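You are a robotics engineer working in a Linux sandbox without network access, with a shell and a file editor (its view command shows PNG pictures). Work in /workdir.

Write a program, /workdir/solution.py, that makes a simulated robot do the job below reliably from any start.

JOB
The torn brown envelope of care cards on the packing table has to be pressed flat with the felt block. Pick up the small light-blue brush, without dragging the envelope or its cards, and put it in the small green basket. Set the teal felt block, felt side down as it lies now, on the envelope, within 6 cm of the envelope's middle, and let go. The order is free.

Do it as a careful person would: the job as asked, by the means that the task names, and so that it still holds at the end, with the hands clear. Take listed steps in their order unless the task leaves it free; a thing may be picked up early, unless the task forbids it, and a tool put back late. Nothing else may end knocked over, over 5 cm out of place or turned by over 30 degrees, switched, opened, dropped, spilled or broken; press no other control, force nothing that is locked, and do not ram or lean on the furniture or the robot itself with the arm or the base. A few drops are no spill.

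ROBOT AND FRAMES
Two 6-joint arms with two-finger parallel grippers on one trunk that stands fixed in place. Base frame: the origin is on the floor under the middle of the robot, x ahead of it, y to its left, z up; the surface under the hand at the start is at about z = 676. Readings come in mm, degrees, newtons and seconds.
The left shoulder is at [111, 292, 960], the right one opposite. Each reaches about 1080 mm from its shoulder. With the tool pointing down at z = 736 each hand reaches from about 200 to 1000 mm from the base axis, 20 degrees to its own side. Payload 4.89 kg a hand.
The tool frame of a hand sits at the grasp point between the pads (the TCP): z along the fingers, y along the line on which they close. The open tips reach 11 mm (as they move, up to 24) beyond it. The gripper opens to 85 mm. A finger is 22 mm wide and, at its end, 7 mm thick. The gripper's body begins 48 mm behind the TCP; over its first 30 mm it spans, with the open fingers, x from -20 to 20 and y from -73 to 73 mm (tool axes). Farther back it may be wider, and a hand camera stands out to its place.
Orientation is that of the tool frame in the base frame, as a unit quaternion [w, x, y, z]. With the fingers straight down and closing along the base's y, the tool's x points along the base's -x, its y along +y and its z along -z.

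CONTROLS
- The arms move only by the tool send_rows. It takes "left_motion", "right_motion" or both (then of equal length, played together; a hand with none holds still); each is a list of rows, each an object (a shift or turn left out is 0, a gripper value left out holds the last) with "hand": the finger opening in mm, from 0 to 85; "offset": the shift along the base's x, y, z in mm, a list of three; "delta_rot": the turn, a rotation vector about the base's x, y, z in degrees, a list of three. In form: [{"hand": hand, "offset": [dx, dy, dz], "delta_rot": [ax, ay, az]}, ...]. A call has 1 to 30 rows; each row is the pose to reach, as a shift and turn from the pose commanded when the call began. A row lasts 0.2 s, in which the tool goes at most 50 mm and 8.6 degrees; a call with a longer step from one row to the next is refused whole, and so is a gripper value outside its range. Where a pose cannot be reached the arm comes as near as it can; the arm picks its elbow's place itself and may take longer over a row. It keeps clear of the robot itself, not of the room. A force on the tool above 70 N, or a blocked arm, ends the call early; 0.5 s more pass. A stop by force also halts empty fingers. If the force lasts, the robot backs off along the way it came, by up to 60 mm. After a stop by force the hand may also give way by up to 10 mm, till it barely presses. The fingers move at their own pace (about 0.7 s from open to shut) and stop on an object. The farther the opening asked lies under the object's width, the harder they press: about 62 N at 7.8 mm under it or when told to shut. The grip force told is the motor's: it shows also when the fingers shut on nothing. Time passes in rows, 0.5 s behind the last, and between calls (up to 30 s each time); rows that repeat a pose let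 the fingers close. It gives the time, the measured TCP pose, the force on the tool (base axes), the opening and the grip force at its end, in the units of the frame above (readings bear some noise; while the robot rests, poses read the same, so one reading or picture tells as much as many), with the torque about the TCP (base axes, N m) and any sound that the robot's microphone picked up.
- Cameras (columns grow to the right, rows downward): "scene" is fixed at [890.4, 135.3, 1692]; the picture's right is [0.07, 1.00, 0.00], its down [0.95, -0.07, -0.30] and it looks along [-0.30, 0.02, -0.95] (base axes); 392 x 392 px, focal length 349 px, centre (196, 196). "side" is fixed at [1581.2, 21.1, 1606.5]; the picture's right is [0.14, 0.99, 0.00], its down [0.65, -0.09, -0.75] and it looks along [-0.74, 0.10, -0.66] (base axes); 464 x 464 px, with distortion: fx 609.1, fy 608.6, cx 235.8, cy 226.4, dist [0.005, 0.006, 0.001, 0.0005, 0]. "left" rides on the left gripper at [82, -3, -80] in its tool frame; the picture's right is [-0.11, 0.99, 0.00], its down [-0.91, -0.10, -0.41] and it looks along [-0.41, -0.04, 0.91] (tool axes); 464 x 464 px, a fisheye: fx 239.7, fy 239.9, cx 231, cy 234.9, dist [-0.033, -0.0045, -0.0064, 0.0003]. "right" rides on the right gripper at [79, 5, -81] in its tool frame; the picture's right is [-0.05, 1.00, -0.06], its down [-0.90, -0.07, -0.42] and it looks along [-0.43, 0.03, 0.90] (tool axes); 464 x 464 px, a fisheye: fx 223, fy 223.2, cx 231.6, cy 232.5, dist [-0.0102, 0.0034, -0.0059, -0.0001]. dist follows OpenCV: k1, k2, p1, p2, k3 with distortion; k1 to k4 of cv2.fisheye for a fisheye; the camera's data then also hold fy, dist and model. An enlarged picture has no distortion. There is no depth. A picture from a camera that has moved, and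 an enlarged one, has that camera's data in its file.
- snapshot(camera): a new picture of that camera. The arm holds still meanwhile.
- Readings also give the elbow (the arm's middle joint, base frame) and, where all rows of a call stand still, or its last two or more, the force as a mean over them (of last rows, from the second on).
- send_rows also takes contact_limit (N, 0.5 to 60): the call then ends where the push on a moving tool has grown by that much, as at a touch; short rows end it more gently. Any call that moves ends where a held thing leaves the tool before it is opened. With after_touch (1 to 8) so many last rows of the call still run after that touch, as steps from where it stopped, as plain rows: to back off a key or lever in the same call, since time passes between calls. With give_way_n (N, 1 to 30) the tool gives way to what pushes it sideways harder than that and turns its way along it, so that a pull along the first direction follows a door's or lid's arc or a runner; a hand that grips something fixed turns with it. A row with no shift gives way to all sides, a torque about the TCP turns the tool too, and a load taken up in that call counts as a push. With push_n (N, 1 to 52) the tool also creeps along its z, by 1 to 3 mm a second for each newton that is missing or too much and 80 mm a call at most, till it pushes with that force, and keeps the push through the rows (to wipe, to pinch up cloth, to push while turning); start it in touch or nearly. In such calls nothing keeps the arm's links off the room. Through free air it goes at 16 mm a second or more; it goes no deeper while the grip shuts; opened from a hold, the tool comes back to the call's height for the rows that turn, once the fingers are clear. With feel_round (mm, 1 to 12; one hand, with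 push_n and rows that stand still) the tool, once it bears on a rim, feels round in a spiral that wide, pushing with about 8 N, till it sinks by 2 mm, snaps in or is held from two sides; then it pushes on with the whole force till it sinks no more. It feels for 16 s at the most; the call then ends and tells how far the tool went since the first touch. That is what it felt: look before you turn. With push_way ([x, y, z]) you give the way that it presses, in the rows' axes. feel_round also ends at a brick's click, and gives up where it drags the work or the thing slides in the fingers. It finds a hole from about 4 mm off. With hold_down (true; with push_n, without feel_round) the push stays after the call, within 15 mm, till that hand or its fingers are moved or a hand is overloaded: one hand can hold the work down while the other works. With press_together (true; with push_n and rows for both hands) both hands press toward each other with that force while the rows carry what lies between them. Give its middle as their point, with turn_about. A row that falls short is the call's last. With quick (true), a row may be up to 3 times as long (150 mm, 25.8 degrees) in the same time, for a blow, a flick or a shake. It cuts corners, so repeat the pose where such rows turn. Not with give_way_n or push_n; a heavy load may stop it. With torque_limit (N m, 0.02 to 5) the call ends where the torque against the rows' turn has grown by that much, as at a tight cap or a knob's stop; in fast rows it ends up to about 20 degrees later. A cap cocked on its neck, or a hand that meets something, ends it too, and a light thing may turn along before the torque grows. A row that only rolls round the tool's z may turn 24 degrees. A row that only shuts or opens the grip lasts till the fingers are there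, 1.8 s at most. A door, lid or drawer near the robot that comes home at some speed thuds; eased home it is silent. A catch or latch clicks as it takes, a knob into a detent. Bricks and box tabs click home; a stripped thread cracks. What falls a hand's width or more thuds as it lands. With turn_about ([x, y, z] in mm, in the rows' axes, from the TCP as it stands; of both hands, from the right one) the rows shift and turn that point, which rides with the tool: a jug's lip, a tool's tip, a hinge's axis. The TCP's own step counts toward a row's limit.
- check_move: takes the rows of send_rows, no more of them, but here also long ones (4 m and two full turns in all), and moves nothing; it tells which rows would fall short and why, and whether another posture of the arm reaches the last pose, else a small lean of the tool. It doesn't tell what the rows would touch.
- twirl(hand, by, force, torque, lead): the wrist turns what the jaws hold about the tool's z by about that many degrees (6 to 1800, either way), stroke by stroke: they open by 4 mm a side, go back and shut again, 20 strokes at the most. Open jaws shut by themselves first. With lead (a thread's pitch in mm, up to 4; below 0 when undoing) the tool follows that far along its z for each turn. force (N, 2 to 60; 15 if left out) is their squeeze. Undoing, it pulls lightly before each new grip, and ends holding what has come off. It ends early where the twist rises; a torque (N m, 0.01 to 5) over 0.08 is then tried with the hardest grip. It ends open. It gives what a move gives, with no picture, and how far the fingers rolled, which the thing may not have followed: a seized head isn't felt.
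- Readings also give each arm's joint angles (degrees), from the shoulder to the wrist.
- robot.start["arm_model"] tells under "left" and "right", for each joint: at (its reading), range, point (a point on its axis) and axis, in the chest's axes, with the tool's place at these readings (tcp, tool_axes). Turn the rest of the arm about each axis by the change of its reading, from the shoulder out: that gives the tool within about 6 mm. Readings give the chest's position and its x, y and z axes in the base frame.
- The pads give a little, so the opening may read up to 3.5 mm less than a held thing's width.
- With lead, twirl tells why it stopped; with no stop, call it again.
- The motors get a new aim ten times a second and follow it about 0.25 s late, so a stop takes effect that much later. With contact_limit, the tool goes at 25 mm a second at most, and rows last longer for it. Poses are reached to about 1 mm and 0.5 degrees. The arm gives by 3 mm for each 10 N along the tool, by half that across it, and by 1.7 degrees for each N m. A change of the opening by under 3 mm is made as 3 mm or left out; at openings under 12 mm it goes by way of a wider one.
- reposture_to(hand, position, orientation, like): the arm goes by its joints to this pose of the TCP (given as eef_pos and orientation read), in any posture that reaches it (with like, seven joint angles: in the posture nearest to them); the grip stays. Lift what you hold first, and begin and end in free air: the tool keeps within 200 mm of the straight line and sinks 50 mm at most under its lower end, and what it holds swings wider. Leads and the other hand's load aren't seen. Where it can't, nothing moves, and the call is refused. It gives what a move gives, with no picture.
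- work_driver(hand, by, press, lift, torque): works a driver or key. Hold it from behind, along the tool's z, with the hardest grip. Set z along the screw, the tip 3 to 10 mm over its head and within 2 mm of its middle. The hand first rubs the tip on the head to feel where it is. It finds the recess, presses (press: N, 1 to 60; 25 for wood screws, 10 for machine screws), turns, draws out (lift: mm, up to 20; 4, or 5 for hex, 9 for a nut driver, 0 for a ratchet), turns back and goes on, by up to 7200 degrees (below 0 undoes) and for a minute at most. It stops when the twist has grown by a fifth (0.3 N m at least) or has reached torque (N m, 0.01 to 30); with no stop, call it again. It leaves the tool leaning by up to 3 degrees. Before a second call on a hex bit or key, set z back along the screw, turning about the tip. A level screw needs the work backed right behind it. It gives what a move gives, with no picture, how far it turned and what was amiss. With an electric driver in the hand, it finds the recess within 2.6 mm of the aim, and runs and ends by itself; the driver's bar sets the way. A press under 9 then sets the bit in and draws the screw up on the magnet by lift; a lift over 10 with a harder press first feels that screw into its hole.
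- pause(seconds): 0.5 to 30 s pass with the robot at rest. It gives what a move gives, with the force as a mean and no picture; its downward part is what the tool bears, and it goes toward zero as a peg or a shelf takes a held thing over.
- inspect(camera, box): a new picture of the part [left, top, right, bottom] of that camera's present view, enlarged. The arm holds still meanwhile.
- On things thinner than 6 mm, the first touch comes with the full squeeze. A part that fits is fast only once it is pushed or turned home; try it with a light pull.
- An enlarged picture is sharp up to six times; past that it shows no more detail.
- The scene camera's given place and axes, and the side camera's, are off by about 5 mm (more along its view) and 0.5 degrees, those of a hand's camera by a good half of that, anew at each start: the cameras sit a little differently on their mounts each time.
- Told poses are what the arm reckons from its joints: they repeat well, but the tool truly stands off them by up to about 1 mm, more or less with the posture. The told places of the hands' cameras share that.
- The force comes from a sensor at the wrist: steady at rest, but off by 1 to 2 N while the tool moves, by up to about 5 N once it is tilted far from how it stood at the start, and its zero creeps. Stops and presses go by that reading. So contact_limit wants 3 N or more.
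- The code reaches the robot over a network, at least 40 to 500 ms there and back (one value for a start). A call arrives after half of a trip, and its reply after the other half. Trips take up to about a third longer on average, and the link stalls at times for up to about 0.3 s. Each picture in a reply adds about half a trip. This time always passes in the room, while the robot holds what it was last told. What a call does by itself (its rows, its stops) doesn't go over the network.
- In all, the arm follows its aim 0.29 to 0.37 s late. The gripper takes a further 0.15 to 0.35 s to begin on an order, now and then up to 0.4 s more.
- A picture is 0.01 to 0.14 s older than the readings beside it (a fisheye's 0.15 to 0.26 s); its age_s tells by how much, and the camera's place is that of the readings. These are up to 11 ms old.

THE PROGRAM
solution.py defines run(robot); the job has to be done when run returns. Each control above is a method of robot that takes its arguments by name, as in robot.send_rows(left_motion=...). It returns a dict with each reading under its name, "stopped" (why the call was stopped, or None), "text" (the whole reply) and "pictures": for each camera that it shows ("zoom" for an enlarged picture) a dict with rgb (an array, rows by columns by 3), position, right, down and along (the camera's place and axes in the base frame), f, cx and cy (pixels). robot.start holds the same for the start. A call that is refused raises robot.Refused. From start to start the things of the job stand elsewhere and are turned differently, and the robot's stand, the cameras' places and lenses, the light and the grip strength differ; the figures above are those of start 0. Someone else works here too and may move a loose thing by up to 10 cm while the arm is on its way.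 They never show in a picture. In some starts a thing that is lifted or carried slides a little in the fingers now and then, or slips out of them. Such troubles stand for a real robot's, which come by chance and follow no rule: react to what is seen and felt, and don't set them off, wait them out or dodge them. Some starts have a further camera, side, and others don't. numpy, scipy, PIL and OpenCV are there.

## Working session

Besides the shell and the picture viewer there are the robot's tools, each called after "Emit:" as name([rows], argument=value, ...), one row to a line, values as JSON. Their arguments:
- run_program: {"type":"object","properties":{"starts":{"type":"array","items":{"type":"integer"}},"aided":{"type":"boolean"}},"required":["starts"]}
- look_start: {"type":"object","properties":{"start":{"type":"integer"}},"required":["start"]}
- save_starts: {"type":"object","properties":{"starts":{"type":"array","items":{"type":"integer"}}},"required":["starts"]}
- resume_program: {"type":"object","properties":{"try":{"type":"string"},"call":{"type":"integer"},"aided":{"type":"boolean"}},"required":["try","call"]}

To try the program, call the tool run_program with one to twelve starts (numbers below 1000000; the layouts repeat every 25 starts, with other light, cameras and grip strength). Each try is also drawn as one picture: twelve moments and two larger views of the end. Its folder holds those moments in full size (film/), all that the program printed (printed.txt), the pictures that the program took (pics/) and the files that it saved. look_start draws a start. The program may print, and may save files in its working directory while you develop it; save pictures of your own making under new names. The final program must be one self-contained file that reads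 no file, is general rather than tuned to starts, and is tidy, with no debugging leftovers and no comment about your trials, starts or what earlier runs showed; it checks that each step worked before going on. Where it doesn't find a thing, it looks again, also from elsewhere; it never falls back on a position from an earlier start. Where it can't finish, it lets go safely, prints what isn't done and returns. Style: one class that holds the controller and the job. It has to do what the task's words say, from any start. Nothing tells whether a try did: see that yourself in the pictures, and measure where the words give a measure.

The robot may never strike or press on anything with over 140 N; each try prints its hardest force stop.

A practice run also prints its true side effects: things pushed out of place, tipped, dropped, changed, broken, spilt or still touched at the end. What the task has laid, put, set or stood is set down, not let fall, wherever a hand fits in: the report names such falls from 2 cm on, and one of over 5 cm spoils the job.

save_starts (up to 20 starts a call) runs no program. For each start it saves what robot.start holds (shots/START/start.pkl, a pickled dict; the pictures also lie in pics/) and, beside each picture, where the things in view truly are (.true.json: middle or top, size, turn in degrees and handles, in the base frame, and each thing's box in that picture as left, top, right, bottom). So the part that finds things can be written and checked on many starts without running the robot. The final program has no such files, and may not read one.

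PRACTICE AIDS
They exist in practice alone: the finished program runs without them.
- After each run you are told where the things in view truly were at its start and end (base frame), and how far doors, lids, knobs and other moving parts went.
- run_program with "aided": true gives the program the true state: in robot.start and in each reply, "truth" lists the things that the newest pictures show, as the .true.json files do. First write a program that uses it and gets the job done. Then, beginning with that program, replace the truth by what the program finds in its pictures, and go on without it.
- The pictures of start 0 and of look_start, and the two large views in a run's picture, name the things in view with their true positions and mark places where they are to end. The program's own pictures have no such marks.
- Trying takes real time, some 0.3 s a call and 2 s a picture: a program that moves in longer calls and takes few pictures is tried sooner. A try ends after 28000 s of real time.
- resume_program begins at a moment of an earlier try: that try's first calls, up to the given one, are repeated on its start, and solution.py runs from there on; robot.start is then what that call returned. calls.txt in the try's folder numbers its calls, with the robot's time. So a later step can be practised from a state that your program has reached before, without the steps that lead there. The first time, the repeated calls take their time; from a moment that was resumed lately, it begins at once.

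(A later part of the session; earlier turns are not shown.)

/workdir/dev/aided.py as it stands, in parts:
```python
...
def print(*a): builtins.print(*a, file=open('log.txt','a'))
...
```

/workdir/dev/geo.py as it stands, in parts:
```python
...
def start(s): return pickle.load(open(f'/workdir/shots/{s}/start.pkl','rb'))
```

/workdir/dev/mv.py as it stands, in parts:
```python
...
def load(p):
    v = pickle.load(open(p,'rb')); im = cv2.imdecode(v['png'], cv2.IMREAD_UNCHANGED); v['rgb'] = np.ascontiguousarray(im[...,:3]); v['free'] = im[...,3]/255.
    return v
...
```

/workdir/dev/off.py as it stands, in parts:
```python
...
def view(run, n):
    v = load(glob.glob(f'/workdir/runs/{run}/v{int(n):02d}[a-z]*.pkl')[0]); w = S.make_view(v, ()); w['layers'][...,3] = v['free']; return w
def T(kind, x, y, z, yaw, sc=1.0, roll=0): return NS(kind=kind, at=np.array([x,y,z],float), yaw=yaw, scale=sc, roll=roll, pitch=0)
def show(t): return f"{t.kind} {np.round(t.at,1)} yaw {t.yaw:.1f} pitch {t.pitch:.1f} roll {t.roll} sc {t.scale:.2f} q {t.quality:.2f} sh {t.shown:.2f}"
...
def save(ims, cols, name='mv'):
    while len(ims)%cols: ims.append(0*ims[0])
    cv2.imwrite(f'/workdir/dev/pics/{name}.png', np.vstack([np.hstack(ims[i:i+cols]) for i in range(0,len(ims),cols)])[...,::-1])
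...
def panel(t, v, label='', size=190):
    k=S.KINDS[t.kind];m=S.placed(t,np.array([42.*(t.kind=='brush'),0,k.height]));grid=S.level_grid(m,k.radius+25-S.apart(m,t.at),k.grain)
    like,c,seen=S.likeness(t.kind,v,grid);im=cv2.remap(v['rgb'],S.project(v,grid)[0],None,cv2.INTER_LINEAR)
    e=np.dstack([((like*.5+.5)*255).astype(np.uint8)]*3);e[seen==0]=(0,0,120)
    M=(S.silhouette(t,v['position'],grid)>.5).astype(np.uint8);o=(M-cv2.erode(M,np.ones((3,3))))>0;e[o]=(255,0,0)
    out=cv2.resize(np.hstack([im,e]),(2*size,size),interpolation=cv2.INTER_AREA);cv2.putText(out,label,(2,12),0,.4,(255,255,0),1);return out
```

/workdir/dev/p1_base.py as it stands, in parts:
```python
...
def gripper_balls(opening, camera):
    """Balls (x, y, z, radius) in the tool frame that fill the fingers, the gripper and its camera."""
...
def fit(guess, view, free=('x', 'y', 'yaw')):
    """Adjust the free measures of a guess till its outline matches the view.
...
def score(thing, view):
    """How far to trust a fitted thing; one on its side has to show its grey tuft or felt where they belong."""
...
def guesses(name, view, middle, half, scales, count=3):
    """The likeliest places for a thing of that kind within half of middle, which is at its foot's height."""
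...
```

```bash
cd /workdir/dev; python3 sm.py 021; cut -c1-230 ../runs/021_start365/log.txt | sed -n '20,140p'
```

```text
350 NOSIDE cal0.74 [l c11 z19 L0 T90] *dropat SEARCHbrush LOOK_OVER [l c5 z19 L0 T90] *dropat [l c7 z20 L0 T90] low1.9 [l c4 z5 L0 T0] *dropat [l c3 z5 L0 T0] low0.8 qb 0.52
353 NOSIDE cal0.68 *misplacebrush [l c62 z16 L35 T135] *dropat [l c56 z16 L35 T135] *dropat [l c50 z16 L30 T150] *misplacebasket low0.1 *misplaceblock [l c33 z6 L30 T0] *dropat [l c32 z6 L25 T0] low1.0 qb 0.72
356 NOSIDE cal0.83 *misplacebrush [l c14 z20 L5 T90] *dropat br100 br100 br100 [l c37 z7 L10 T180] *dropat br-100 br-100 br-100 [l c8 z7 L0 T-180] *misplacebasket low0.8 br-100 [l c0 z6 L0 T0] *dropat [l c0 z6 L0 T0] *misplaceenvelope low1.2 br-100 qb 0.55
359 NOSIDE cal0.72 *misplacebrush [l c34 z22 L20 T120] *dropat [l c13 z22 L5 T105] *dropat br100 br100 br100 [r c42 z8 L25 T0] *misplacebasket low1.0 br100 [r c27 z7 L20 T-180] *dropat [r c27 z7 L20 T-180] low1.0 LOOK_OVER br-100 qb 0.65
362  cal0.62 *misplacebrush [l c7 z23 L0 T-90] *dropat [l c6 z22 L0 T-90] *dropat [l c8 z22 L0 T-90] *misplacebasket low0.3 *misplaceblock [l c1 z7 L0 T180] *dropat [l c1 z7 L0 T180] low2.1 qb 0.62
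365 NOSIDE LOOK_OVER LOOK_OVER LOOK_OVER LOOK_OVER SEARCHbrush cal0.83 *misplacebrush [r c52 z19 L30 T-165] *dropat br-100 br-100 br-100 [r c6 z7 L0 T-180] *dropat br-100 br-100 br-100 [r c0 z7 L0 T-180] *misplacebasket low0.8 br-100 [r c41 z6 L35 T-180] *dropat [r c39 z6 L35 T-180] *misplaceenvelope low1.1 br-100 qb 0.71
368 NOSIDE cal0.63 [r c23 z20 L0 T-90] *dropat [r c17 z20 L5 T-120] *dropat [r c14 z20 L5 T-105] low2.0 [r c13 z7 L10 T-180] *dropat [r c12 z6 L10 T-180] *misplaceenvelope low0.6 LOOK_OVER qb 0.58
371 NOSIDE cal0.8 *misplacebrush [l c28 z20 L15 T120] *dropat [l c28 z20 L15 T120] *dropat [l c24 z20 L10 T120] SLIP br100 *misplaceblock [l c19 z7 L10 T180] *dropat [l c13 z7 L5 T-180] *misplaceenvelope PUT_ASIDE low-0.3 SEARCHenvelope LOOK_OVER [l c13 z7 L10 T180] low3.9 br100 qb 0.67
< look_over 
  find envelope ['10left'] far None
> look_over [860.0, 0.0, 764.0]
    34.1 left 30 [835.6, 89.9, 1065.2] w 85.3 0.0 stops so far: 1, the hardest at 90 N
    35.6 left 4 [859.9, 80.4, 993.7] w 85.3 0.1 stops so far: 1, the hardest at 90 N
< look_over 
  find envelope ['11left'] far envelope [995.7, 8.4, 764.0] yaw -1 roll 0 sc 1.03 q 0.69 sh 1.00
< search None
  find block ['01scene', '02right', '03left'] far block [536.9, 119.7, 764.0] yaw 174 roll 0 sc 0.97 q 0.93 sh 1.00
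> search brush [996.0, 8.0, 764.0]
  find brush ['12scene'] far brush [986.2, -62.5, 765.5] yaw 18 roll 0 sc 1.01 q 0.74 sh 1.00
< search None
< survey None table 764.0
  grasp left cost 72 room 20 lean 40 twist 120 open 59 camz 114 0.2s 
  grasp right cost 53 room 20 lean 30 twist -150 open 59 camz 113 0.2s 
    43.4 left 18 [479.6, 329.8, 1165.0] w 85.3 0.1 stops so far: 1, the hardest at 90 N
> touch_table
    48.8 right 23 [811.0, -45.9, 877.5] w 0.0 53.5 stops so far: 1, the hardest at 90 N
> calibrate_camera
< calibrate_camera None [ 3.2  0.5 -0. ] 0.83
  find basket ['14right'] near None
  find block ['14right'] near None
    56.3 right 30 [810.5, -45.7, 781.1] w 0.0 54.0 stops so far: 1, the hardest at 90 N
    57.4 right 14 [810.8, -45.5, 781.1] w 0.0 53.8 stops so far: 1, the hardest at 90 N stopped in row 2 (right hand): touch
    58.7 right 15 [811.3, -45.0, 781.2] w 0.0 54.3 stops so far: 1, the hardest at 90 N stopped in row 4 (right hand): touch
    61.3 right 9 [810.8, -44.3, 881.1] w 0.0 53.8 stops so far: 1, the hardest at 90 N
< touch_table None table 757.4423727505706
SAB misplace brush 177
> take brush
  grasp left cost 35 room 20 lean 20 twist 105 open 59 camz 103 0.2s 
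  grasp right cost 25 room 20 lean 10 twist -120 open 59 camz 96 0.3s 
    66.2 right 18 [886.0, -60.7, 903.4] w 85.3 0.1 stops so far: 1, the hardest at 90 N
  find envelope ['15right'] near envelope [996.7, 6.0, 757.4] yaw -1 roll 0 sc 1.05 q 0.70 sh 1.00
  find brush ['15right'] near brush [991.9, -63.0, 758.9] yaw 18 roll 0 sc 0.99 q 0.72 sh 1.00
  grasp right cost 52 room 19 lean 30 twist -150 open 59 camz 113 0.2s 
    71.3 right 14 [987.0, -68.2, 903.4] w 85.3 0.0 stops so far: 1, the hardest at 90 N
  find envelope ['16right'] near envelope [997.6, 5.9, 757.4] yaw -1 roll 0 sc 1.04 q 0.71 sh 0.93
  find brush ['16right'] near brush [992.9, -62.0, 758.9] yaw 17 roll 0 sc 0.97 q 0.71 sh 1.00
  grasp right cost 52 room 19 lean 30 twist -165 open 58 camz 113 0.2s 
    74.5 right 6 [986.0, -66.5, 863.3] w 58.5 0.1 stops so far: 1, the hardest at 90 N
    78.3 right 15 [986.6, -65.8, 803.0] w 58.5 0.0 stops so far: 1, the hardest at 90 N
  find brush ['17right'] near brush [990.8, -62.8, 758.9] yaw 17 roll 0 sc 0.99 q 0.79 sh 1.00
    81.0 right 3 [986.5, -65.8, 803.1] w 28.1 58.6 stops so far: 1, the hardest at 90 N
    83.8 right 10 [986.2, -66.0, 871.3] w 28.1 59.0 stops so far: 1, the hardest at 90 N
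< take True
> put brush
SAB drop at 14
    88.6 right 19 [712.6, -186.8, 924.9] w 36.4 0.0 heard: thud stops so far: 1, the hardest at 90 N
    89.9 right 1 [712.8, -186.7, 924.9] w 20.3 0.1 stops so far: 1, the hardest at 90 N
< put False
    91.8 right 3 [712.8, -186.7, 924.9] w 34.3 0.1 stops so far: 1, the hardest at 90 N
    94.6 right 10 [712.0, -196.9, 961.7] w 34.3 0.1 stops so far: 1, the hardest at 90 N
    96.8 right 3 [712.0, -196.9, 961.7] w 85.3 0.0 stops so far: 1, the hardest at 90 N
  find basket ['18right'] near basket [633.0, -219.8, 757.4] yaw 88 roll 0 sc 1.06 q 0.87 sh 0.80
  find brush ['18right'] near brush [761.4, -35.9, 757.4] yaw 32 roll -100 sc 0.99 q 0.76 sh 1.00
> take brush
  grasp left cost 11 room 7 lean 0 twist 180 open 67 camz 80 0.1s 
  grasp right cost 8 room 7 lean 0 twist 180 open 67 camz 83 0.1s 
    103.3 right 20 [761.4, -35.6, 886.9] w 85.3 0.0 stops so far: 1, the hardest at 90 N
  find envelope ['19right'] near None
  find brush ['19right'] near brush [761.2, -35.6, 757.4] yaw 33 roll -100 sc 0.99 q 0.80 sh 1.00
  grasp right cost 6 room 7 lean 0 twist -180 open 67 camz 83 0.1s 
    106.8 right 6 [761.0, -35.8, 846.5] w 67.1 0.0 stops so far: 1, the hardest at 90 N
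    110.5 right 15 [761.4, -36.2, 787.2] w 67.1 0.1 stops so far: 1, the hardest at 90 N
  find brush ['20right'] near brush [763.0, -34.1, 757.4] yaw 33 roll -100 sc 0.99 q 0.80 sh 1.00
    113.6 right 3 [761.5, -36.2, 787.7] w 38.7 64.4 stops so far: 1, the hardest at 90 N
    116.4 right 10 [761.3, -35.9, 856.5] w 37.7 55.5 stops so far: 1, the hardest at 90 N
< take True
> put brush
SAB drop at 8
    120.0 right 13 [687.8, -211.5, 915.8] w 46.3 0.0 heard: thud stops so far: 1, the hardest at 90 N
    121.6 right 1 [688.0, -211.6, 915.7] w 29.6 0.1 stops so far: 1, the hardest at 90 N
< put False
    123.5 right 3 [688.0, -211.6, 915.7] w 43.7 0.0 stops so far: 1, the hardest at 90 N
    126.3 right 10 [687.2, -213.3, 955.8] w 43.7 0.1 stops so far: 1, the hardest at 90 N
    128.3 right 3 [687.3, -213.3, 955.8] w 85.3 0.1 stops so far: 1, the hardest at 90 N
  find basket ['21right'] near basket [632.3, -222.4, 757.4] yaw 88 roll 0 sc 1.06 q 0.89 sh 0.91
  find brush ['21right'] near brush [829.6, -106.8, 757.4] yaw 110 roll -100 sc 0.99 q 0.73 sh 1.00
> take brush
  grasp left cost 24 room 7 lean 15 twist 180 open 67 camz 56 0.1s 
  grasp right cost 1 room 7 lean 0 twist 180 open 67 camz 83 0.1s 
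    133.5 right 14 [830.3, -106.3, 887.2] w 85.3 0.2 stops so far: 1, the hardest at 90 N
  find basket ['22right'] near None
  find envelope ['22right'] near envelope [994.5, 5.2, 757.4] yaw -1 roll 0 sc 1.04 q 0.84 sh 0.76
  find brush ['22right'] near brush [830.6, -103.8, 757.4] yaw 110 roll -100 sc 0.99 q 0.79 sh 1.00
  grasp right cost 0 room 7 lean 0 twist -180 open 67 camz 83 0.1s 
    137.2 right 6 [830.1, -103.8, 846.5] w 67.1 0.1 stops so far: 1, the hardest at 90 N
    140.9 right 15 [830.2, -103.8, 786.6] w 67.1 0.0 stops so far: 1, the hardest at 90 N
  find brush ['23right'] near brush [829.5, -102.7, 757.4] yaw 110 roll -100 sc 0.99 q 0.75 sh 1.00
    144.3 right 3 [830.2, -103.8, 786.8] w 38.5 64.2 stops so far: 1, the hardest at 90 N
    147.0 right 10 [830.3, -103.8, 855.5] w 38.5 63.9 stops so far: 1, the hardest at 90 N
< take True
SAB misplace basket 354
> put brush
    151.8 right 19 [731.3, -277.9, 905.5] w 38.5 64.0 stops so far: 1, the hardest at 90 N
  held 24right pitch 0 -> 0 dyaw 0
  find basket ['24right'] near basket [633.2, -221.5, 757.4] yaw 88 roll 0 sc 1.06 q 0.94 sh 0.83
    155.0 right 10 [631.3, -265.3, 905.4] w 38.5 64.0 stops so far: 1, the hardest at 90 N
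  held 25right pitch 0 -> 0 dyaw 0
  find basket ['25right'] near basket [632.7, -220.3, 757.4] yaw 88 roll 0 sc 1.06 q 0.89 sh 0.77
    157.0 right 4 [632.3, -264.8, 904.2] w 38.5 64.2 stops so far: 1, the hardest at 90 N
    163.8 right 30 [631.0, -263.8, 792.1] w 38.5 63.1 stops so far: 1, the hardest at 90 N stopped in row 30 (right hand): touch
  lowered True high by 0.8
< put True
    165.6 right 3 [631.1, -263.8, 792.1] w 52.5 0.0 stops so far: 1, the hardest at 90 N
    169.2 right 14 [631.2, -266.7, 917.1] w 52.5 0.0 stops so far: 1, the hardest at 90 N
    170.9 right 3 [631.3, -266.7, 917.1] w 85.3 0.0 stops so far: 1, the hardest at 90 N
  find basket ['26right'] near basket [631.7, -221.9, 757.4] yaw 87 roll 0 sc 1.07 q 0.96 sh 0.98
  find brush ['26right'] near brush [630.1, -259.7, 762.3] yaw 88 roll -100 sc 0.99 q 0.82 sh 1.00
> take block
  grasp left cost 41 room 6 lean 30 twist -180 open 67 camz 110 0.4s 
  grasp right cost 43 room 6 lean 35 twist -180 open 67 camz 115 0.4s 
    178.4 right 22 [544.9, 118.6, 887.6] w 85.3 0.2 stops so far: 1, the hardest at 90 N
  find block ['27right'] near block [535.5, 120.4, 757.4] yaw 174 roll 0 sc 1.01 q 0.94 sh 1.00
  grasp right cost 41 room 6 lean 35 twist -180 open 69 camz 115 0.4s 
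    181.2 right 6 [543.9, 119.9, 847.7] w 69.2 0.2 stops so far: 1, the hardest at 90 N
    185.0 right 15 [543.4, 119.6, 787.3] w 69.2 0.2 stops so far: 1, the hardest at 90 N
  find block ['28right'] near block [534.7, 120.2, 757.4] yaw 174 roll 0 sc 0.99 q 0.88 sh 0.96
    187.5 right 3 [543.4, 119.7, 787.4] w 38.0 51.5 stops so far: 1, the hardest at 90 N
    189.6 right 7 [543.7, 118.9, 826.6] w 38.0 51.2 stops so far: 1, the hardest at 90 N
< take True
```

View /workdir/runs/021_start365/film.png

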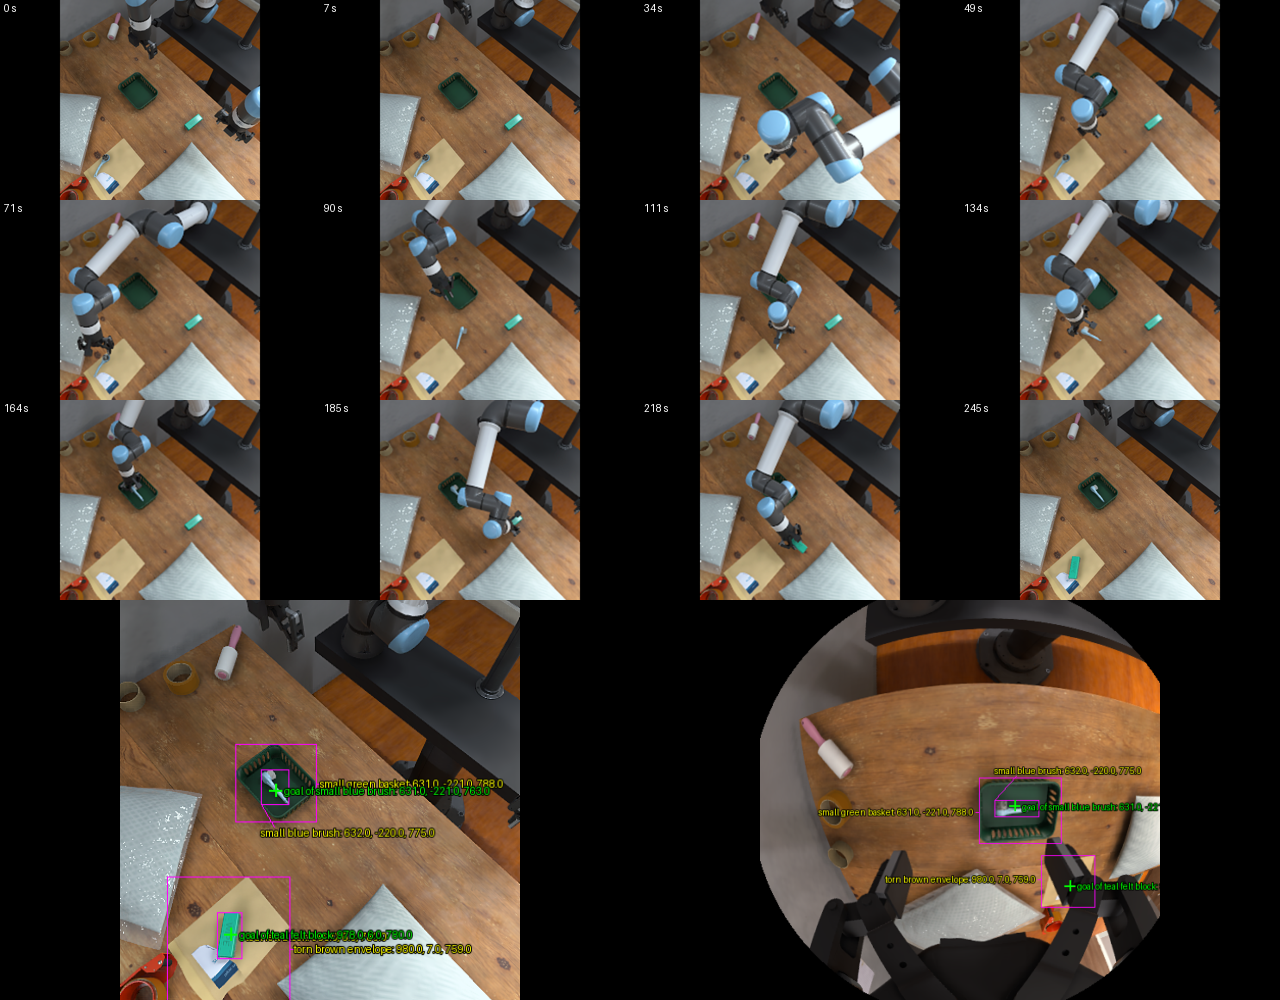

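```bash
cd /workdir/dev; cut -c1-400 ../runs/021_start365/log.txt | sed -n '1,24p'; head -20 ../runs/021_start365/calls.txt | cut -c1-400; ls ../runs/021_start365 ../runs/021_start365/film; cat mv.py
```

```text
> survey
  find basket ['01scene', '02right', '03left'] far basket [626.0, -219.1, 764.0] yaw 87 roll 0 sc 1.06 q 0.94 sh 1.00
  find envelope ['01scene', '02right', '03left'] far None
> search envelope
  find envelope ['04scene', '05left', '06right'] far None
    4.9 left 8 [480.2, 330.3, 1163.8] w 85.3 0.1
    7.2 right 8 [480.0, -330.3, 1163.9] w 85.3 0.0
  find envelope ['07scene'] far None
> look_over [500.0, 0.0, 764.0]
    12.8 left 22 [570.7, -40.0, 994.2] w 85.3 0.0
< look_over 
  find envelope ['08left'] far None
> look_over [500.0, 300.0, 764.0]
    17.5 left 18 [581.2, 301.8, 993.4] w 85.3 0.0
< look_over 
  find envelope ['09left'] far None
> look_over [500.0, -300.0, 764.0]
    24.7 left 30 [503.5, -194.0, 1213.3] w 85.3 0.1
    26.8 left 11 [550.9, -251.3, 1138.9] w 85.3 0.0 stops so far: 1, the hardest at 90 N stopped in row 8 (right hand): the force on the tool passed its limit at 90 N (the readings are from after the stop) (hand on the other arm); the comm
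< look_over 
  find envelope ['10left'] far None
> look_over [860.0, 0.0, 764.0]
    34.1 left 30 [835.6, 89.9, 1065.2] w 85.3 0.0 stops so far: 1, the hardest at 90 N
    35.6 left 4 [859.9, 80.4, 993.7] w 85.3 0.1 stops so far: 1, the hardest at 90 N
1 1.6 s snapshot
2 1.8 s snapshot
3 1.9 s snapshot
4 4.9 s send_rows
5 7.2 s send_rows
6 7.3 s snapshot
7 12.8 s send_rows
8 12.9 s snapshot
9 17.5 s send_rows
10 17.6 s snapshot
11 24.7 s send_rows
12 26.8 s send_rows
13 26.9 s snapshot
14 34.1 s send_rows
15 35.6 s send_rows
16 35.8 s snapshot
17 37.4 s inspect
18 43.4 s send_rows
19 48.8 s send_rows
20 48.9 s snapshot
../runs/021_start365:
calls.txt
film
film.png
log.txt
pics
printed.txt
solution.py
v01scene.pkl
v02right.pkl
v03left.pkl
v04scene.pkl
v05left.pkl
v06right.pkl
v07scene.pkl
v08left.pkl
v09left.pkl
v10left.pkl
v11left.pkl
v12scene.pkl
v13right.pkl
v14right.pkl
v15right.pkl
v16right.pkl
v17right.pkl
v18right.pkl
v19right.pkl
v20right.pkl
v21right.pkl
v22right.pkl
v23right.pkl
v24right.pkl
v25right.pkl
v26right.pkl
v27right.pkl
v28right.pkl
v29right.pkl
v30right.pkl
v31right.pkl
v32right.pkl
v33scene.pkl
v34right.pkl
v35right.pkl
v36scene.pkl
v37scene.pkl

../runs/021_start365/film:
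00_0s.png
01_7s.png
02_34s.png
03_49s.png
04_71s.png
05_90s.png
06_111s.png
07_134s.png
08_164s.png
09_185s.png
10_218s.png
11_245s.png
import sys, pickle, cv2, numpy as np, glob
def load(p):
    v = pickle.load(open(p,'rb')); im = cv2.imdecode(v['png'], cv2.IMREAD_UNCHANGED); v['rgb'] = np.ascontiguousarray(im[...,:3]); v['free'] = im[...,3]/255.
    return v
if __name__ == '__main__':
    cols, scale = int(sys.argv[1]), float(sys.argv[2]); ims=[]
    for a in sys.argv[3:]:
        run, ns = a.split(':')
        for n in ns.split(','):
            p = glob.glob(f'/workdir/runs/{run}/v{int(n):02d}[a-z]*.pkl')[0]; v = load(p)
            im = v['rgb'].astype(np.float32); im = 255*(im/255)**0.75
            im = cv2.resize(im.astype(np.uint8), (int(464*scale),)*2, interpolation=cv2.INTER_CUBIC)
            cv2.putText(im, run[4:]+' '+p.split('/')[-1][:-4], (4,14), 0, 0.5, (255,255,0), 1); ims.append(im)
    while len(ims)%cols: ims.append(0*ims[0])
    cv2.imwrite('/workdir/dev/pics/mv.png', np.vstack([np.hstack(ims[i:i+cols]) for i in range(0,len(ims),cols)])[...,::-1])
```

```bash
cd /workdir/dev; python3 mv.py 3 1 021_start365:1,7,10; cat off.py
```

```text
import sys, glob, pickle, cv2, numpy as np
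sys.path.insert(0,'/workdir'); sys.path.insert(0,'/workdir/dev')
from types import SimpleNamespace as NS
import p1_base as S
from mv import load
def view(run, n):
    v = load(glob.glob(f'/workdir/runs/{run}/v{int(n):02d}[a-z]*.pkl')[0]); w = S.make_view(v, ()); w['layers'][...,3] = v['free']; return w
def T(kind, x, y, z, yaw, sc=1.0, roll=0): return NS(kind=kind, at=np.array([x,y,z],float), yaw=yaw, scale=sc, roll=roll, pitch=0)
def show(t): return f"{t.kind} {np.round(t.at,1)} yaw {t.yaw:.1f} pitch {t.pitch:.1f} roll {t.roll} sc {t.scale:.2f} q {t.quality:.2f} sh {t.shown:.2f}"
def overlay(t, v, im=None):
    im = v['rgb'].copy() if im is None else im
    for part in S.PARTS[t.kind] + (S.PARTS['tuft'] if t.kind=='brush' else []):
        px = S.project(v, S.placed(t, part))[0]; cv2.polylines(im, [cv2.convexHull((px*16).astype(np.int32))], True, (255,0,0), 1, cv2.LINE_AA, 4)
    return im
def save(ims, cols, name='mv'):
    while len(ims)%cols: ims.append(0*ims[0])
    cv2.imwrite(f'/workdir/dev/pics/{name}.png', np.vstack([np.hstack(ims[i:i+cols]) for i in range(0,len(ims),cols)])[...,::-1])
import re
def sightings(pattern):
    for d in sorted(glob.glob(f'/workdir/runs/{pattern}_start*')):
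        for m in re.finditer(r"find (\w+) \[(.*?)\] (far|near) \w+ \[(.*?)\] yaw (\S+) roll (\S+) sc (\S+) q (\S+) sh (\S+)", open(d+'/log.txt').read()):
            ids = re.findall(r"'(\d+)(\w+?)'", m[2])
            yield d.split('/')[-1], ids, S.changed(S.lying(m[1], np.array(eval(m[4])), float(m[5]), float(m[7])), roll=int(m[6]), quality=float(m[8]), shown=float(m[9]))
def panel(t, v, label='', size=190):
    k=S.KINDS[t.kind];m=S.placed(t,np.array([42.*(t.kind=='brush'),0,k.height]));grid=S.level_grid(m,k.radius+25-S.apart(m,t.at),k.grain)
    like,c,seen=S.likeness(t.kind,v,grid);im=cv2.remap(v['rgb'],S.project(v,grid)[0],None,cv2.INTER_LINEAR)
    e=np.dstack([((like*.5+.5)*255).astype(np.uint8)]*3);e[seen==0]=(0,0,120)
    M=(S.silhouette(t,v['position'],grid)>.5).astype(np.uint8);o=(M-cv2.erode(M,np.ones((3,3))))>0;e[o]=(255,0,0)
    out=cv2.resize(np.hstack([im,e]),(2*size,size),interpolation=cv2.INTER_AREA);cv2.putText(out,label,(2,12),0,.4,(255,255,0),1);return out
```

View /workdir/dev/pics/mv.png

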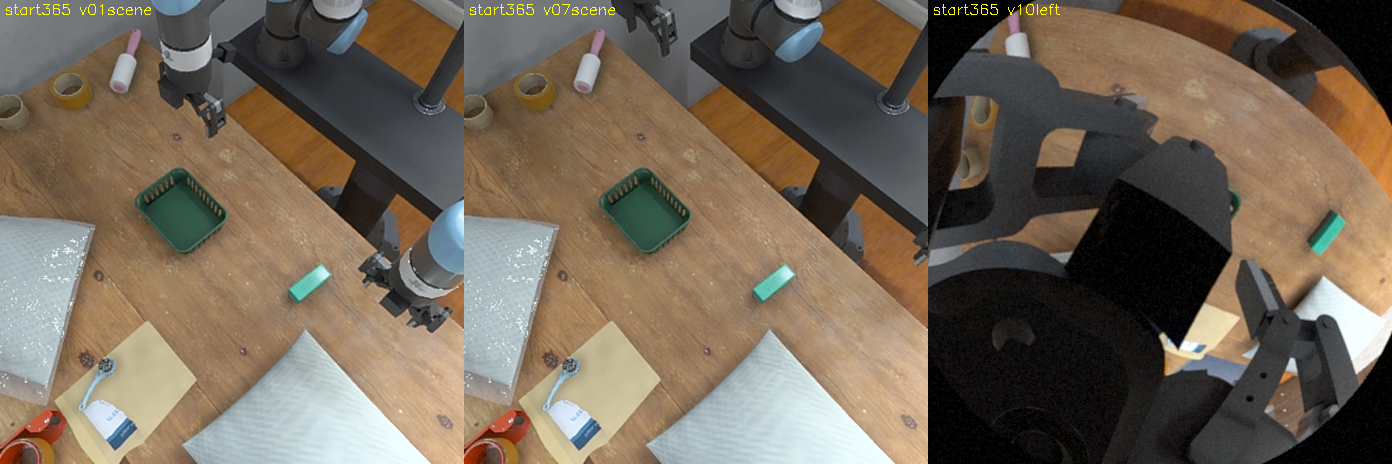

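```bash
cd /workdir/dev; cat > t.py <<'E'
from off import *
v=view('021_start365',1); ims=[]
for g in S.guesses('envelope',v,np.array([690,0,764.]),480,[.9,1,1.1],count=5):
    t=S.fit(g,v); 
    if t.shown>.97: t=S.fit(t,v,('x','y','yaw','scale'))
    print(show(t),S.score(t,v)); ims.append(panel(t,v))
t=S.fit(T('envelope',995,8,764,-1,1.03),v,('x','y','yaw','scale'));print(show(t)); ims.append(panel(t,v))
save(ims,3)
E
python3 t.py; ls /workdir/shots | wc -l; ls /workdir/dev
```

```text
envelope [996.1   9.3 764. ] yaw -1.4 pitch 0.0 roll 0 sc 1.10 q 0.57 sh 0.90 0.5395217585061659
envelope [939.6  27.4 764. ] yaw 88.4 pitch 0.0 roll 0 sc 0.91 q 0.41 sh 1.00 0.4142137226605208
envelope [957.8 -37.7 764. ] yaw 90.2 pitch 0.0 roll 0 sc 1.11 q 0.34 sh 1.00 0.34207738078394356
envelope [ 395.9 -325.7  764. ] yaw 86.6 pitch 0.0 roll 0 sc 0.90 q 0.35 sh 0.83 0.32331213087351823
envelope [ 877.3 -158.   764. ] yaw 39.6 pitch 0.0 roll 0 sc 0.92 q 0.25 sh 1.00 0.24877143599688384
envelope [991.2   6.4 764. ] yaw -1.1 pitch 0.0 roll 0 sc 1.06 q 0.73 sh 0.93
29
a.py
aided.py
b.py
build.sh
col.py
e.py
e1.py
e2.py
e3.py
ed.py
ev.py
geo.py
ml.py
mv.py
o1.txt
o2.txt
o3.txt
o4.txt
off.py
p1_base.py
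p2_room.py
p2_v2.py
p3_job.py
p3_old.py
p3_v2.py
p4_log.py
p5_sab.py
p6_sab.py
p7_sab.py
pics
shape.py
sm.py
sol_off.py
sweep.py
t.py
t1.py
t2.py
t3.py
t4.py
t5.py
tf.py
tv.py
```

View /workdir/dev/pics/mv.png

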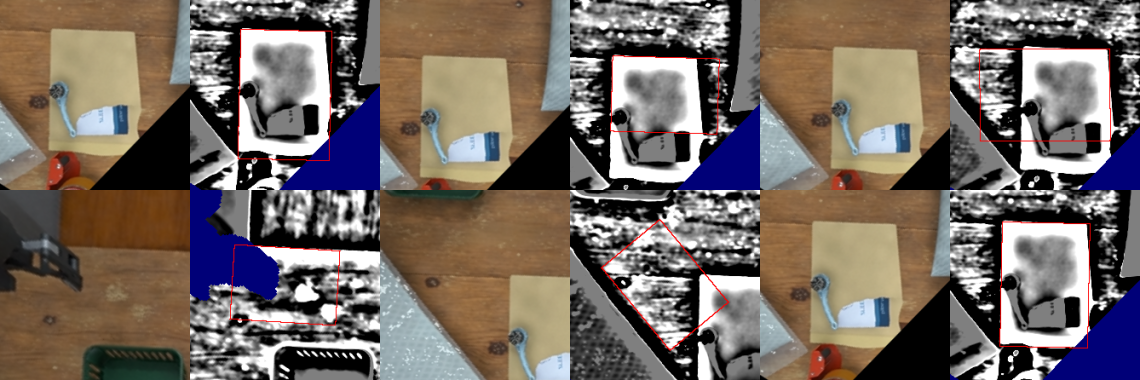

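```bash
cd /workdir/dev; cat > t.py <<'E'
import glob,pickle,numpy as np
from scipy.spatial.distance import cdist
import p1_base as S
n=len(S.gripper_balls(85,np.zeros(3)))+26
res=[]
for d in sorted(glob.glob('/workdir/runs/01[5-9]_*')+glob.glob('/workdir/runs/02*')):
    r=[]
    for p in sorted(glob.glob(d+'/v*.pkl')):
        b=pickle.load(open(p,'rb'))['balls']; a,o=b[:n],b[n:2*n]
        r.append((round((cdist(a[:,:3],o[:,:3])-a[:,3:]-o[:,3]).min()),p.split('/')[-1][:-4]))
    res.append((min(r),d.split('/')[-1]))
for x in sorted(res)[:16]: print(x)
for d in sorted(glob.glob('/workdir/shots/*'),key=lambda d:int(d.split('/')[-1])):
    s=pickle.load(open(d+'/start.pkl','rb')); print(d.split('/')[-1],s['left_eef_pos'],s['right_eef_pos'],end=' | ')
E
python3 t.py; cat sweep.py sol_off.py | head -80
```

```text
((-24, 'v10left'), '021_start365')
((16, 'v13right'), '016_start308')
((40, 'v23right'), '015_start238')
((54, 'v36right'), '015_start215')
((73, 'v21left'), '015_start227')
((82, 'v11left'), '016_start311')
((84, 'v11left'), '019_start311')
((84, 'v13right'), '017_start313')
((87, 'v13left'), '021_start359')
((97, 'v13left'), '021_start356')
((104, 'v12left'), '017_start320')
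((111, 'v17left'), '015_start231')
((134, 'v11left'), '016_start306')
((136, 'v11left'), '016_start310')
((136, 'v11left'), '020_start310')
((144, 'v11left'), '016_start300')
0 [565.8, 476.2, 948.1] [544.0, -133.8, 977.3] | 1 [599.0, 311.2, 1041.0] [591.6, -143.6, 1072.7] | 2 [634.5, 318.5, 1050.9] [542.0, -142.4, 1038.1] | 3 [675.1, 314.1, 954.6] [590.2, -268.7, 1005.9] | 4 [578.1, 259.4, 1041.8] [537.6, -157.9, 1107.0] | 5 [536.6, 161.7, 1046.8] [511.5, -229.1, 1032.0] | 6 [558.2, 316.2, 1055.7] [548.1, -119.3, 1132.6] | 7 [522.8, 202.4, 1099.0] [596.7, -302.0, 1046.4] | 8 [603.9, 234.5, 1058.9] [611.4, -219.1, 1010.9] | 9 [540.0, 150.5, 1135.8] [564.0, -241.0, 1148.7] | 10 [597.0, 251.3, 1044.6] [601.3, -288.3, 966.8] | 11 [526.5, 192.7, 1085.9] [650.3, -293.4, 1040.4] | 12 [464.6, 440.9, 1111.9] [471.4, -52.8, 1108.2] | 13 [647.8, 169.0, 1046.3] [552.1, -258.1, 1054.7] | 14 [656.5, 444.0, 1110.8] [550.4, -106.2, 1039.5] | 15 [539.4, 154.1, 1053.1] [516.3, -219.0, 1107.8] | 16 [584.8, 116.0, 1033.0] [590.8, -428.4, 1086.2] | 17 [547.2, 120.8, 1104.6] [622.9, -369.5, 1134.3] | 18 [532.3, 177.4, 1147.3] [594.6, -455.7, 1081.1] | 19 [669.1, 429.2, 1056.5] [606.6, -151.3, 1052.3] | 20 [528.0, 188.8, 999.1] [588.2, -313.2, 991.8] | 21 [497.1, 258.0, 1085.5] [573.2, -182.4, 1094.7] | 22 [628.2, 145.0, 1013.7] [595.9, -332.1, 942.7] | 23 [574.4, 200.0, 1032.3] [532.7, -350.8, 1012.8] | 24 [651.8, 242.3, 960.8] [569.4, -206.8, 927.3] | 25 [524.1, 321.7, 1016.8] [638.6, -188.1, 1019.2] | 28 [620.2, 303.5, 959.0] [630.9, -287.5, 1048.8] | 53 [641.3, 250.5, 1033.2] [533.2, -173.0, 980.0] | 78 [556.2, 297.8, 947.5] [628.2, -314.8, 970.7] | from geo import *
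import itertools,time,os
for s in sorted(map(int,os.listdir('/workdir/shots'))):
    T=truth(s)
    if not T: continue
    d=start(s);zt=T['block']['foot_top_z'][0];t0=time.time()
    P=d['pictures'];F={}
    for c,p in P.items():
        L=np.log(cv2.GaussianBlur(p['rgb'].astype(np.float32),(0,0),1)+8)
        F[c]=np.dstack([L[...,1],((L[...,0]-L[...,2])>0.3)&(L[...,0]>L[...,1])]).astype(np.float32)
    zs=np.arange(560,880,4);S={}
    for z in zs:
        O={}
        for c,p in P.items():
            o,ok=ortho(p,250,1100,-550,550,5,z,F[c]);m=(ok&(o[...,1]>.99)).astype(np.float32)
            m=cv2.erode(m,np.ones((3,3)))
            g=lambda sg:cv2.GaussianBlur(o[...,0]*m,(0,0),sg)/(cv2.GaussianBlur(m,(0,0),sg)+1e-4)
            O[c]=(np.clip(g(1)-g(4),-.08,.08)*m,m)
        for a,b in itertools.combinations(P,2):
            A,ma=O[a];B,mb=O[b]
            S.setdefault((a,b),[]).append((A*B).sum()/np.sqrt((A*A*mb).sum()*(B*B*ma).sum()+1e-3))
    tot=sum(np.array(v) for v in S.values())/len(S);ns=sum(np.array(v) for k,v in S.items() if 'side' not in k)/3
    print(s,zt,'all',zs[tot.argmax()]-zt,round(tot.max(),2),'noside',zs[ns.argmax()]-zt,round(ns.max(),2),round(ns[abs(zs-zt)>40].max(),2),[(int(zs[np.argmax(v)]-zt),round(float(max(v)),2)) for k,v in S.items() if 'side' not in k],round(time.time()-t0,1))
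"""Put the small blue brush in the green basket and set the felt block on the envelope.

Units are mm, degrees and newtons, in the robot's base frame. A thing is a namespace with
kind, at (its middle, or the middle of the brush's head, at the height of its foot), yaw,
pitch (how far it droops), roll (which face is down) and scale (against the nominal size).
"""
import itertools
from collections import defaultdict
from types import SimpleNamespace

import cv2
import numpy as np
from scipy.optimize import minimize
from scipy.spatial import cKDTree
from scipy.spatial.transform import Rotation

HANDS = ('left', 'right')
OTHER = {'left': 'right', 'right': 'left'}
AHEAD, LEFT, UP = np.eye(3)

# Nominal sizes; the scale of each thing is measured in the pictures.
HEAD, TUFT, HANDLE = 39.0, 29.0, 103.5    # brush: head and tuft across, head's axis to handle's end
BLOCK = np.array([105.0, 38.6, 36.0])
FELT = 16.0
BASKET = np.array([187.0, 147.5, 57.5])
BASKET_FLOOR = np.array([153.0, 115.0, 4.5])
ENVELOPE = np.array([250.0, 177.0])
PIVOT = 19 * UP                           # the point about which a thing pitches and rolls
PAPER = 1.5                               # the envelope's thickness under a thing

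# Per kind: radius, height of its outline, turn that maps it on itself, ways to lie, grain of a fine
# view, width of the band round its outline in which contrast counts, and least score of a sighting.
KINDS = {
    'brush': SimpleNamespace(radius=125, height=13, period=360, rolls=(0, 180, 100, -100), grain=0.8, band=6, least=0.5),
    'block': SimpleNamespace(radius=70, height=30, period=180, rolls=(0, 90, -90), grain=0.8, band=8, least=0.62),
    'basket': SimpleNamespace(radius=135, height=55, period=180, rolls=(0,), grain=1.4, band=12, least=0.68),
    'envelope': SimpleNamespace(radius=175, height=1, period=180, rolls=(0,), grain=1.8, band=9, least=0.58),
    'fingertips': SimpleNamespace(radius=3, height=0, grain=0.3, band=3),
}
GOALS = {'brush': 'basket', 'block': 'envelope'}
CARRIED = tuple(GOALS)

WORK_MIDDLE, WORK_HALF = (690, 0), 480    # the square in front of the robot that the arms can serve
OPEN, SQUEEZE, LET_GO = 85, 8, 14         # finger openings: widest, under a held thing's width, over it
HOVER, CLEAR = 100, 12                    # height for looking at a thing, room left round a carried one
SLIDE, DROOP = 12, {'brush': 30, 'block': 18}   # how far a held thing may sink and swing between two looks
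STRIDE, CREEP = 36, 5                     # lengths of a row in free air and near things
TOUCH, SETTLE = 4, 25                     # forces: one that counts as a touch, one that seats a tipped block
NUDGE = 100                               # how far a thing that lies against the basket is slid along it


# ---------------------------------------------------------------- geometry

def turn(axis, angle):
    return cv2.Rodrigues(np.radians(angle) * axis)[0]
```

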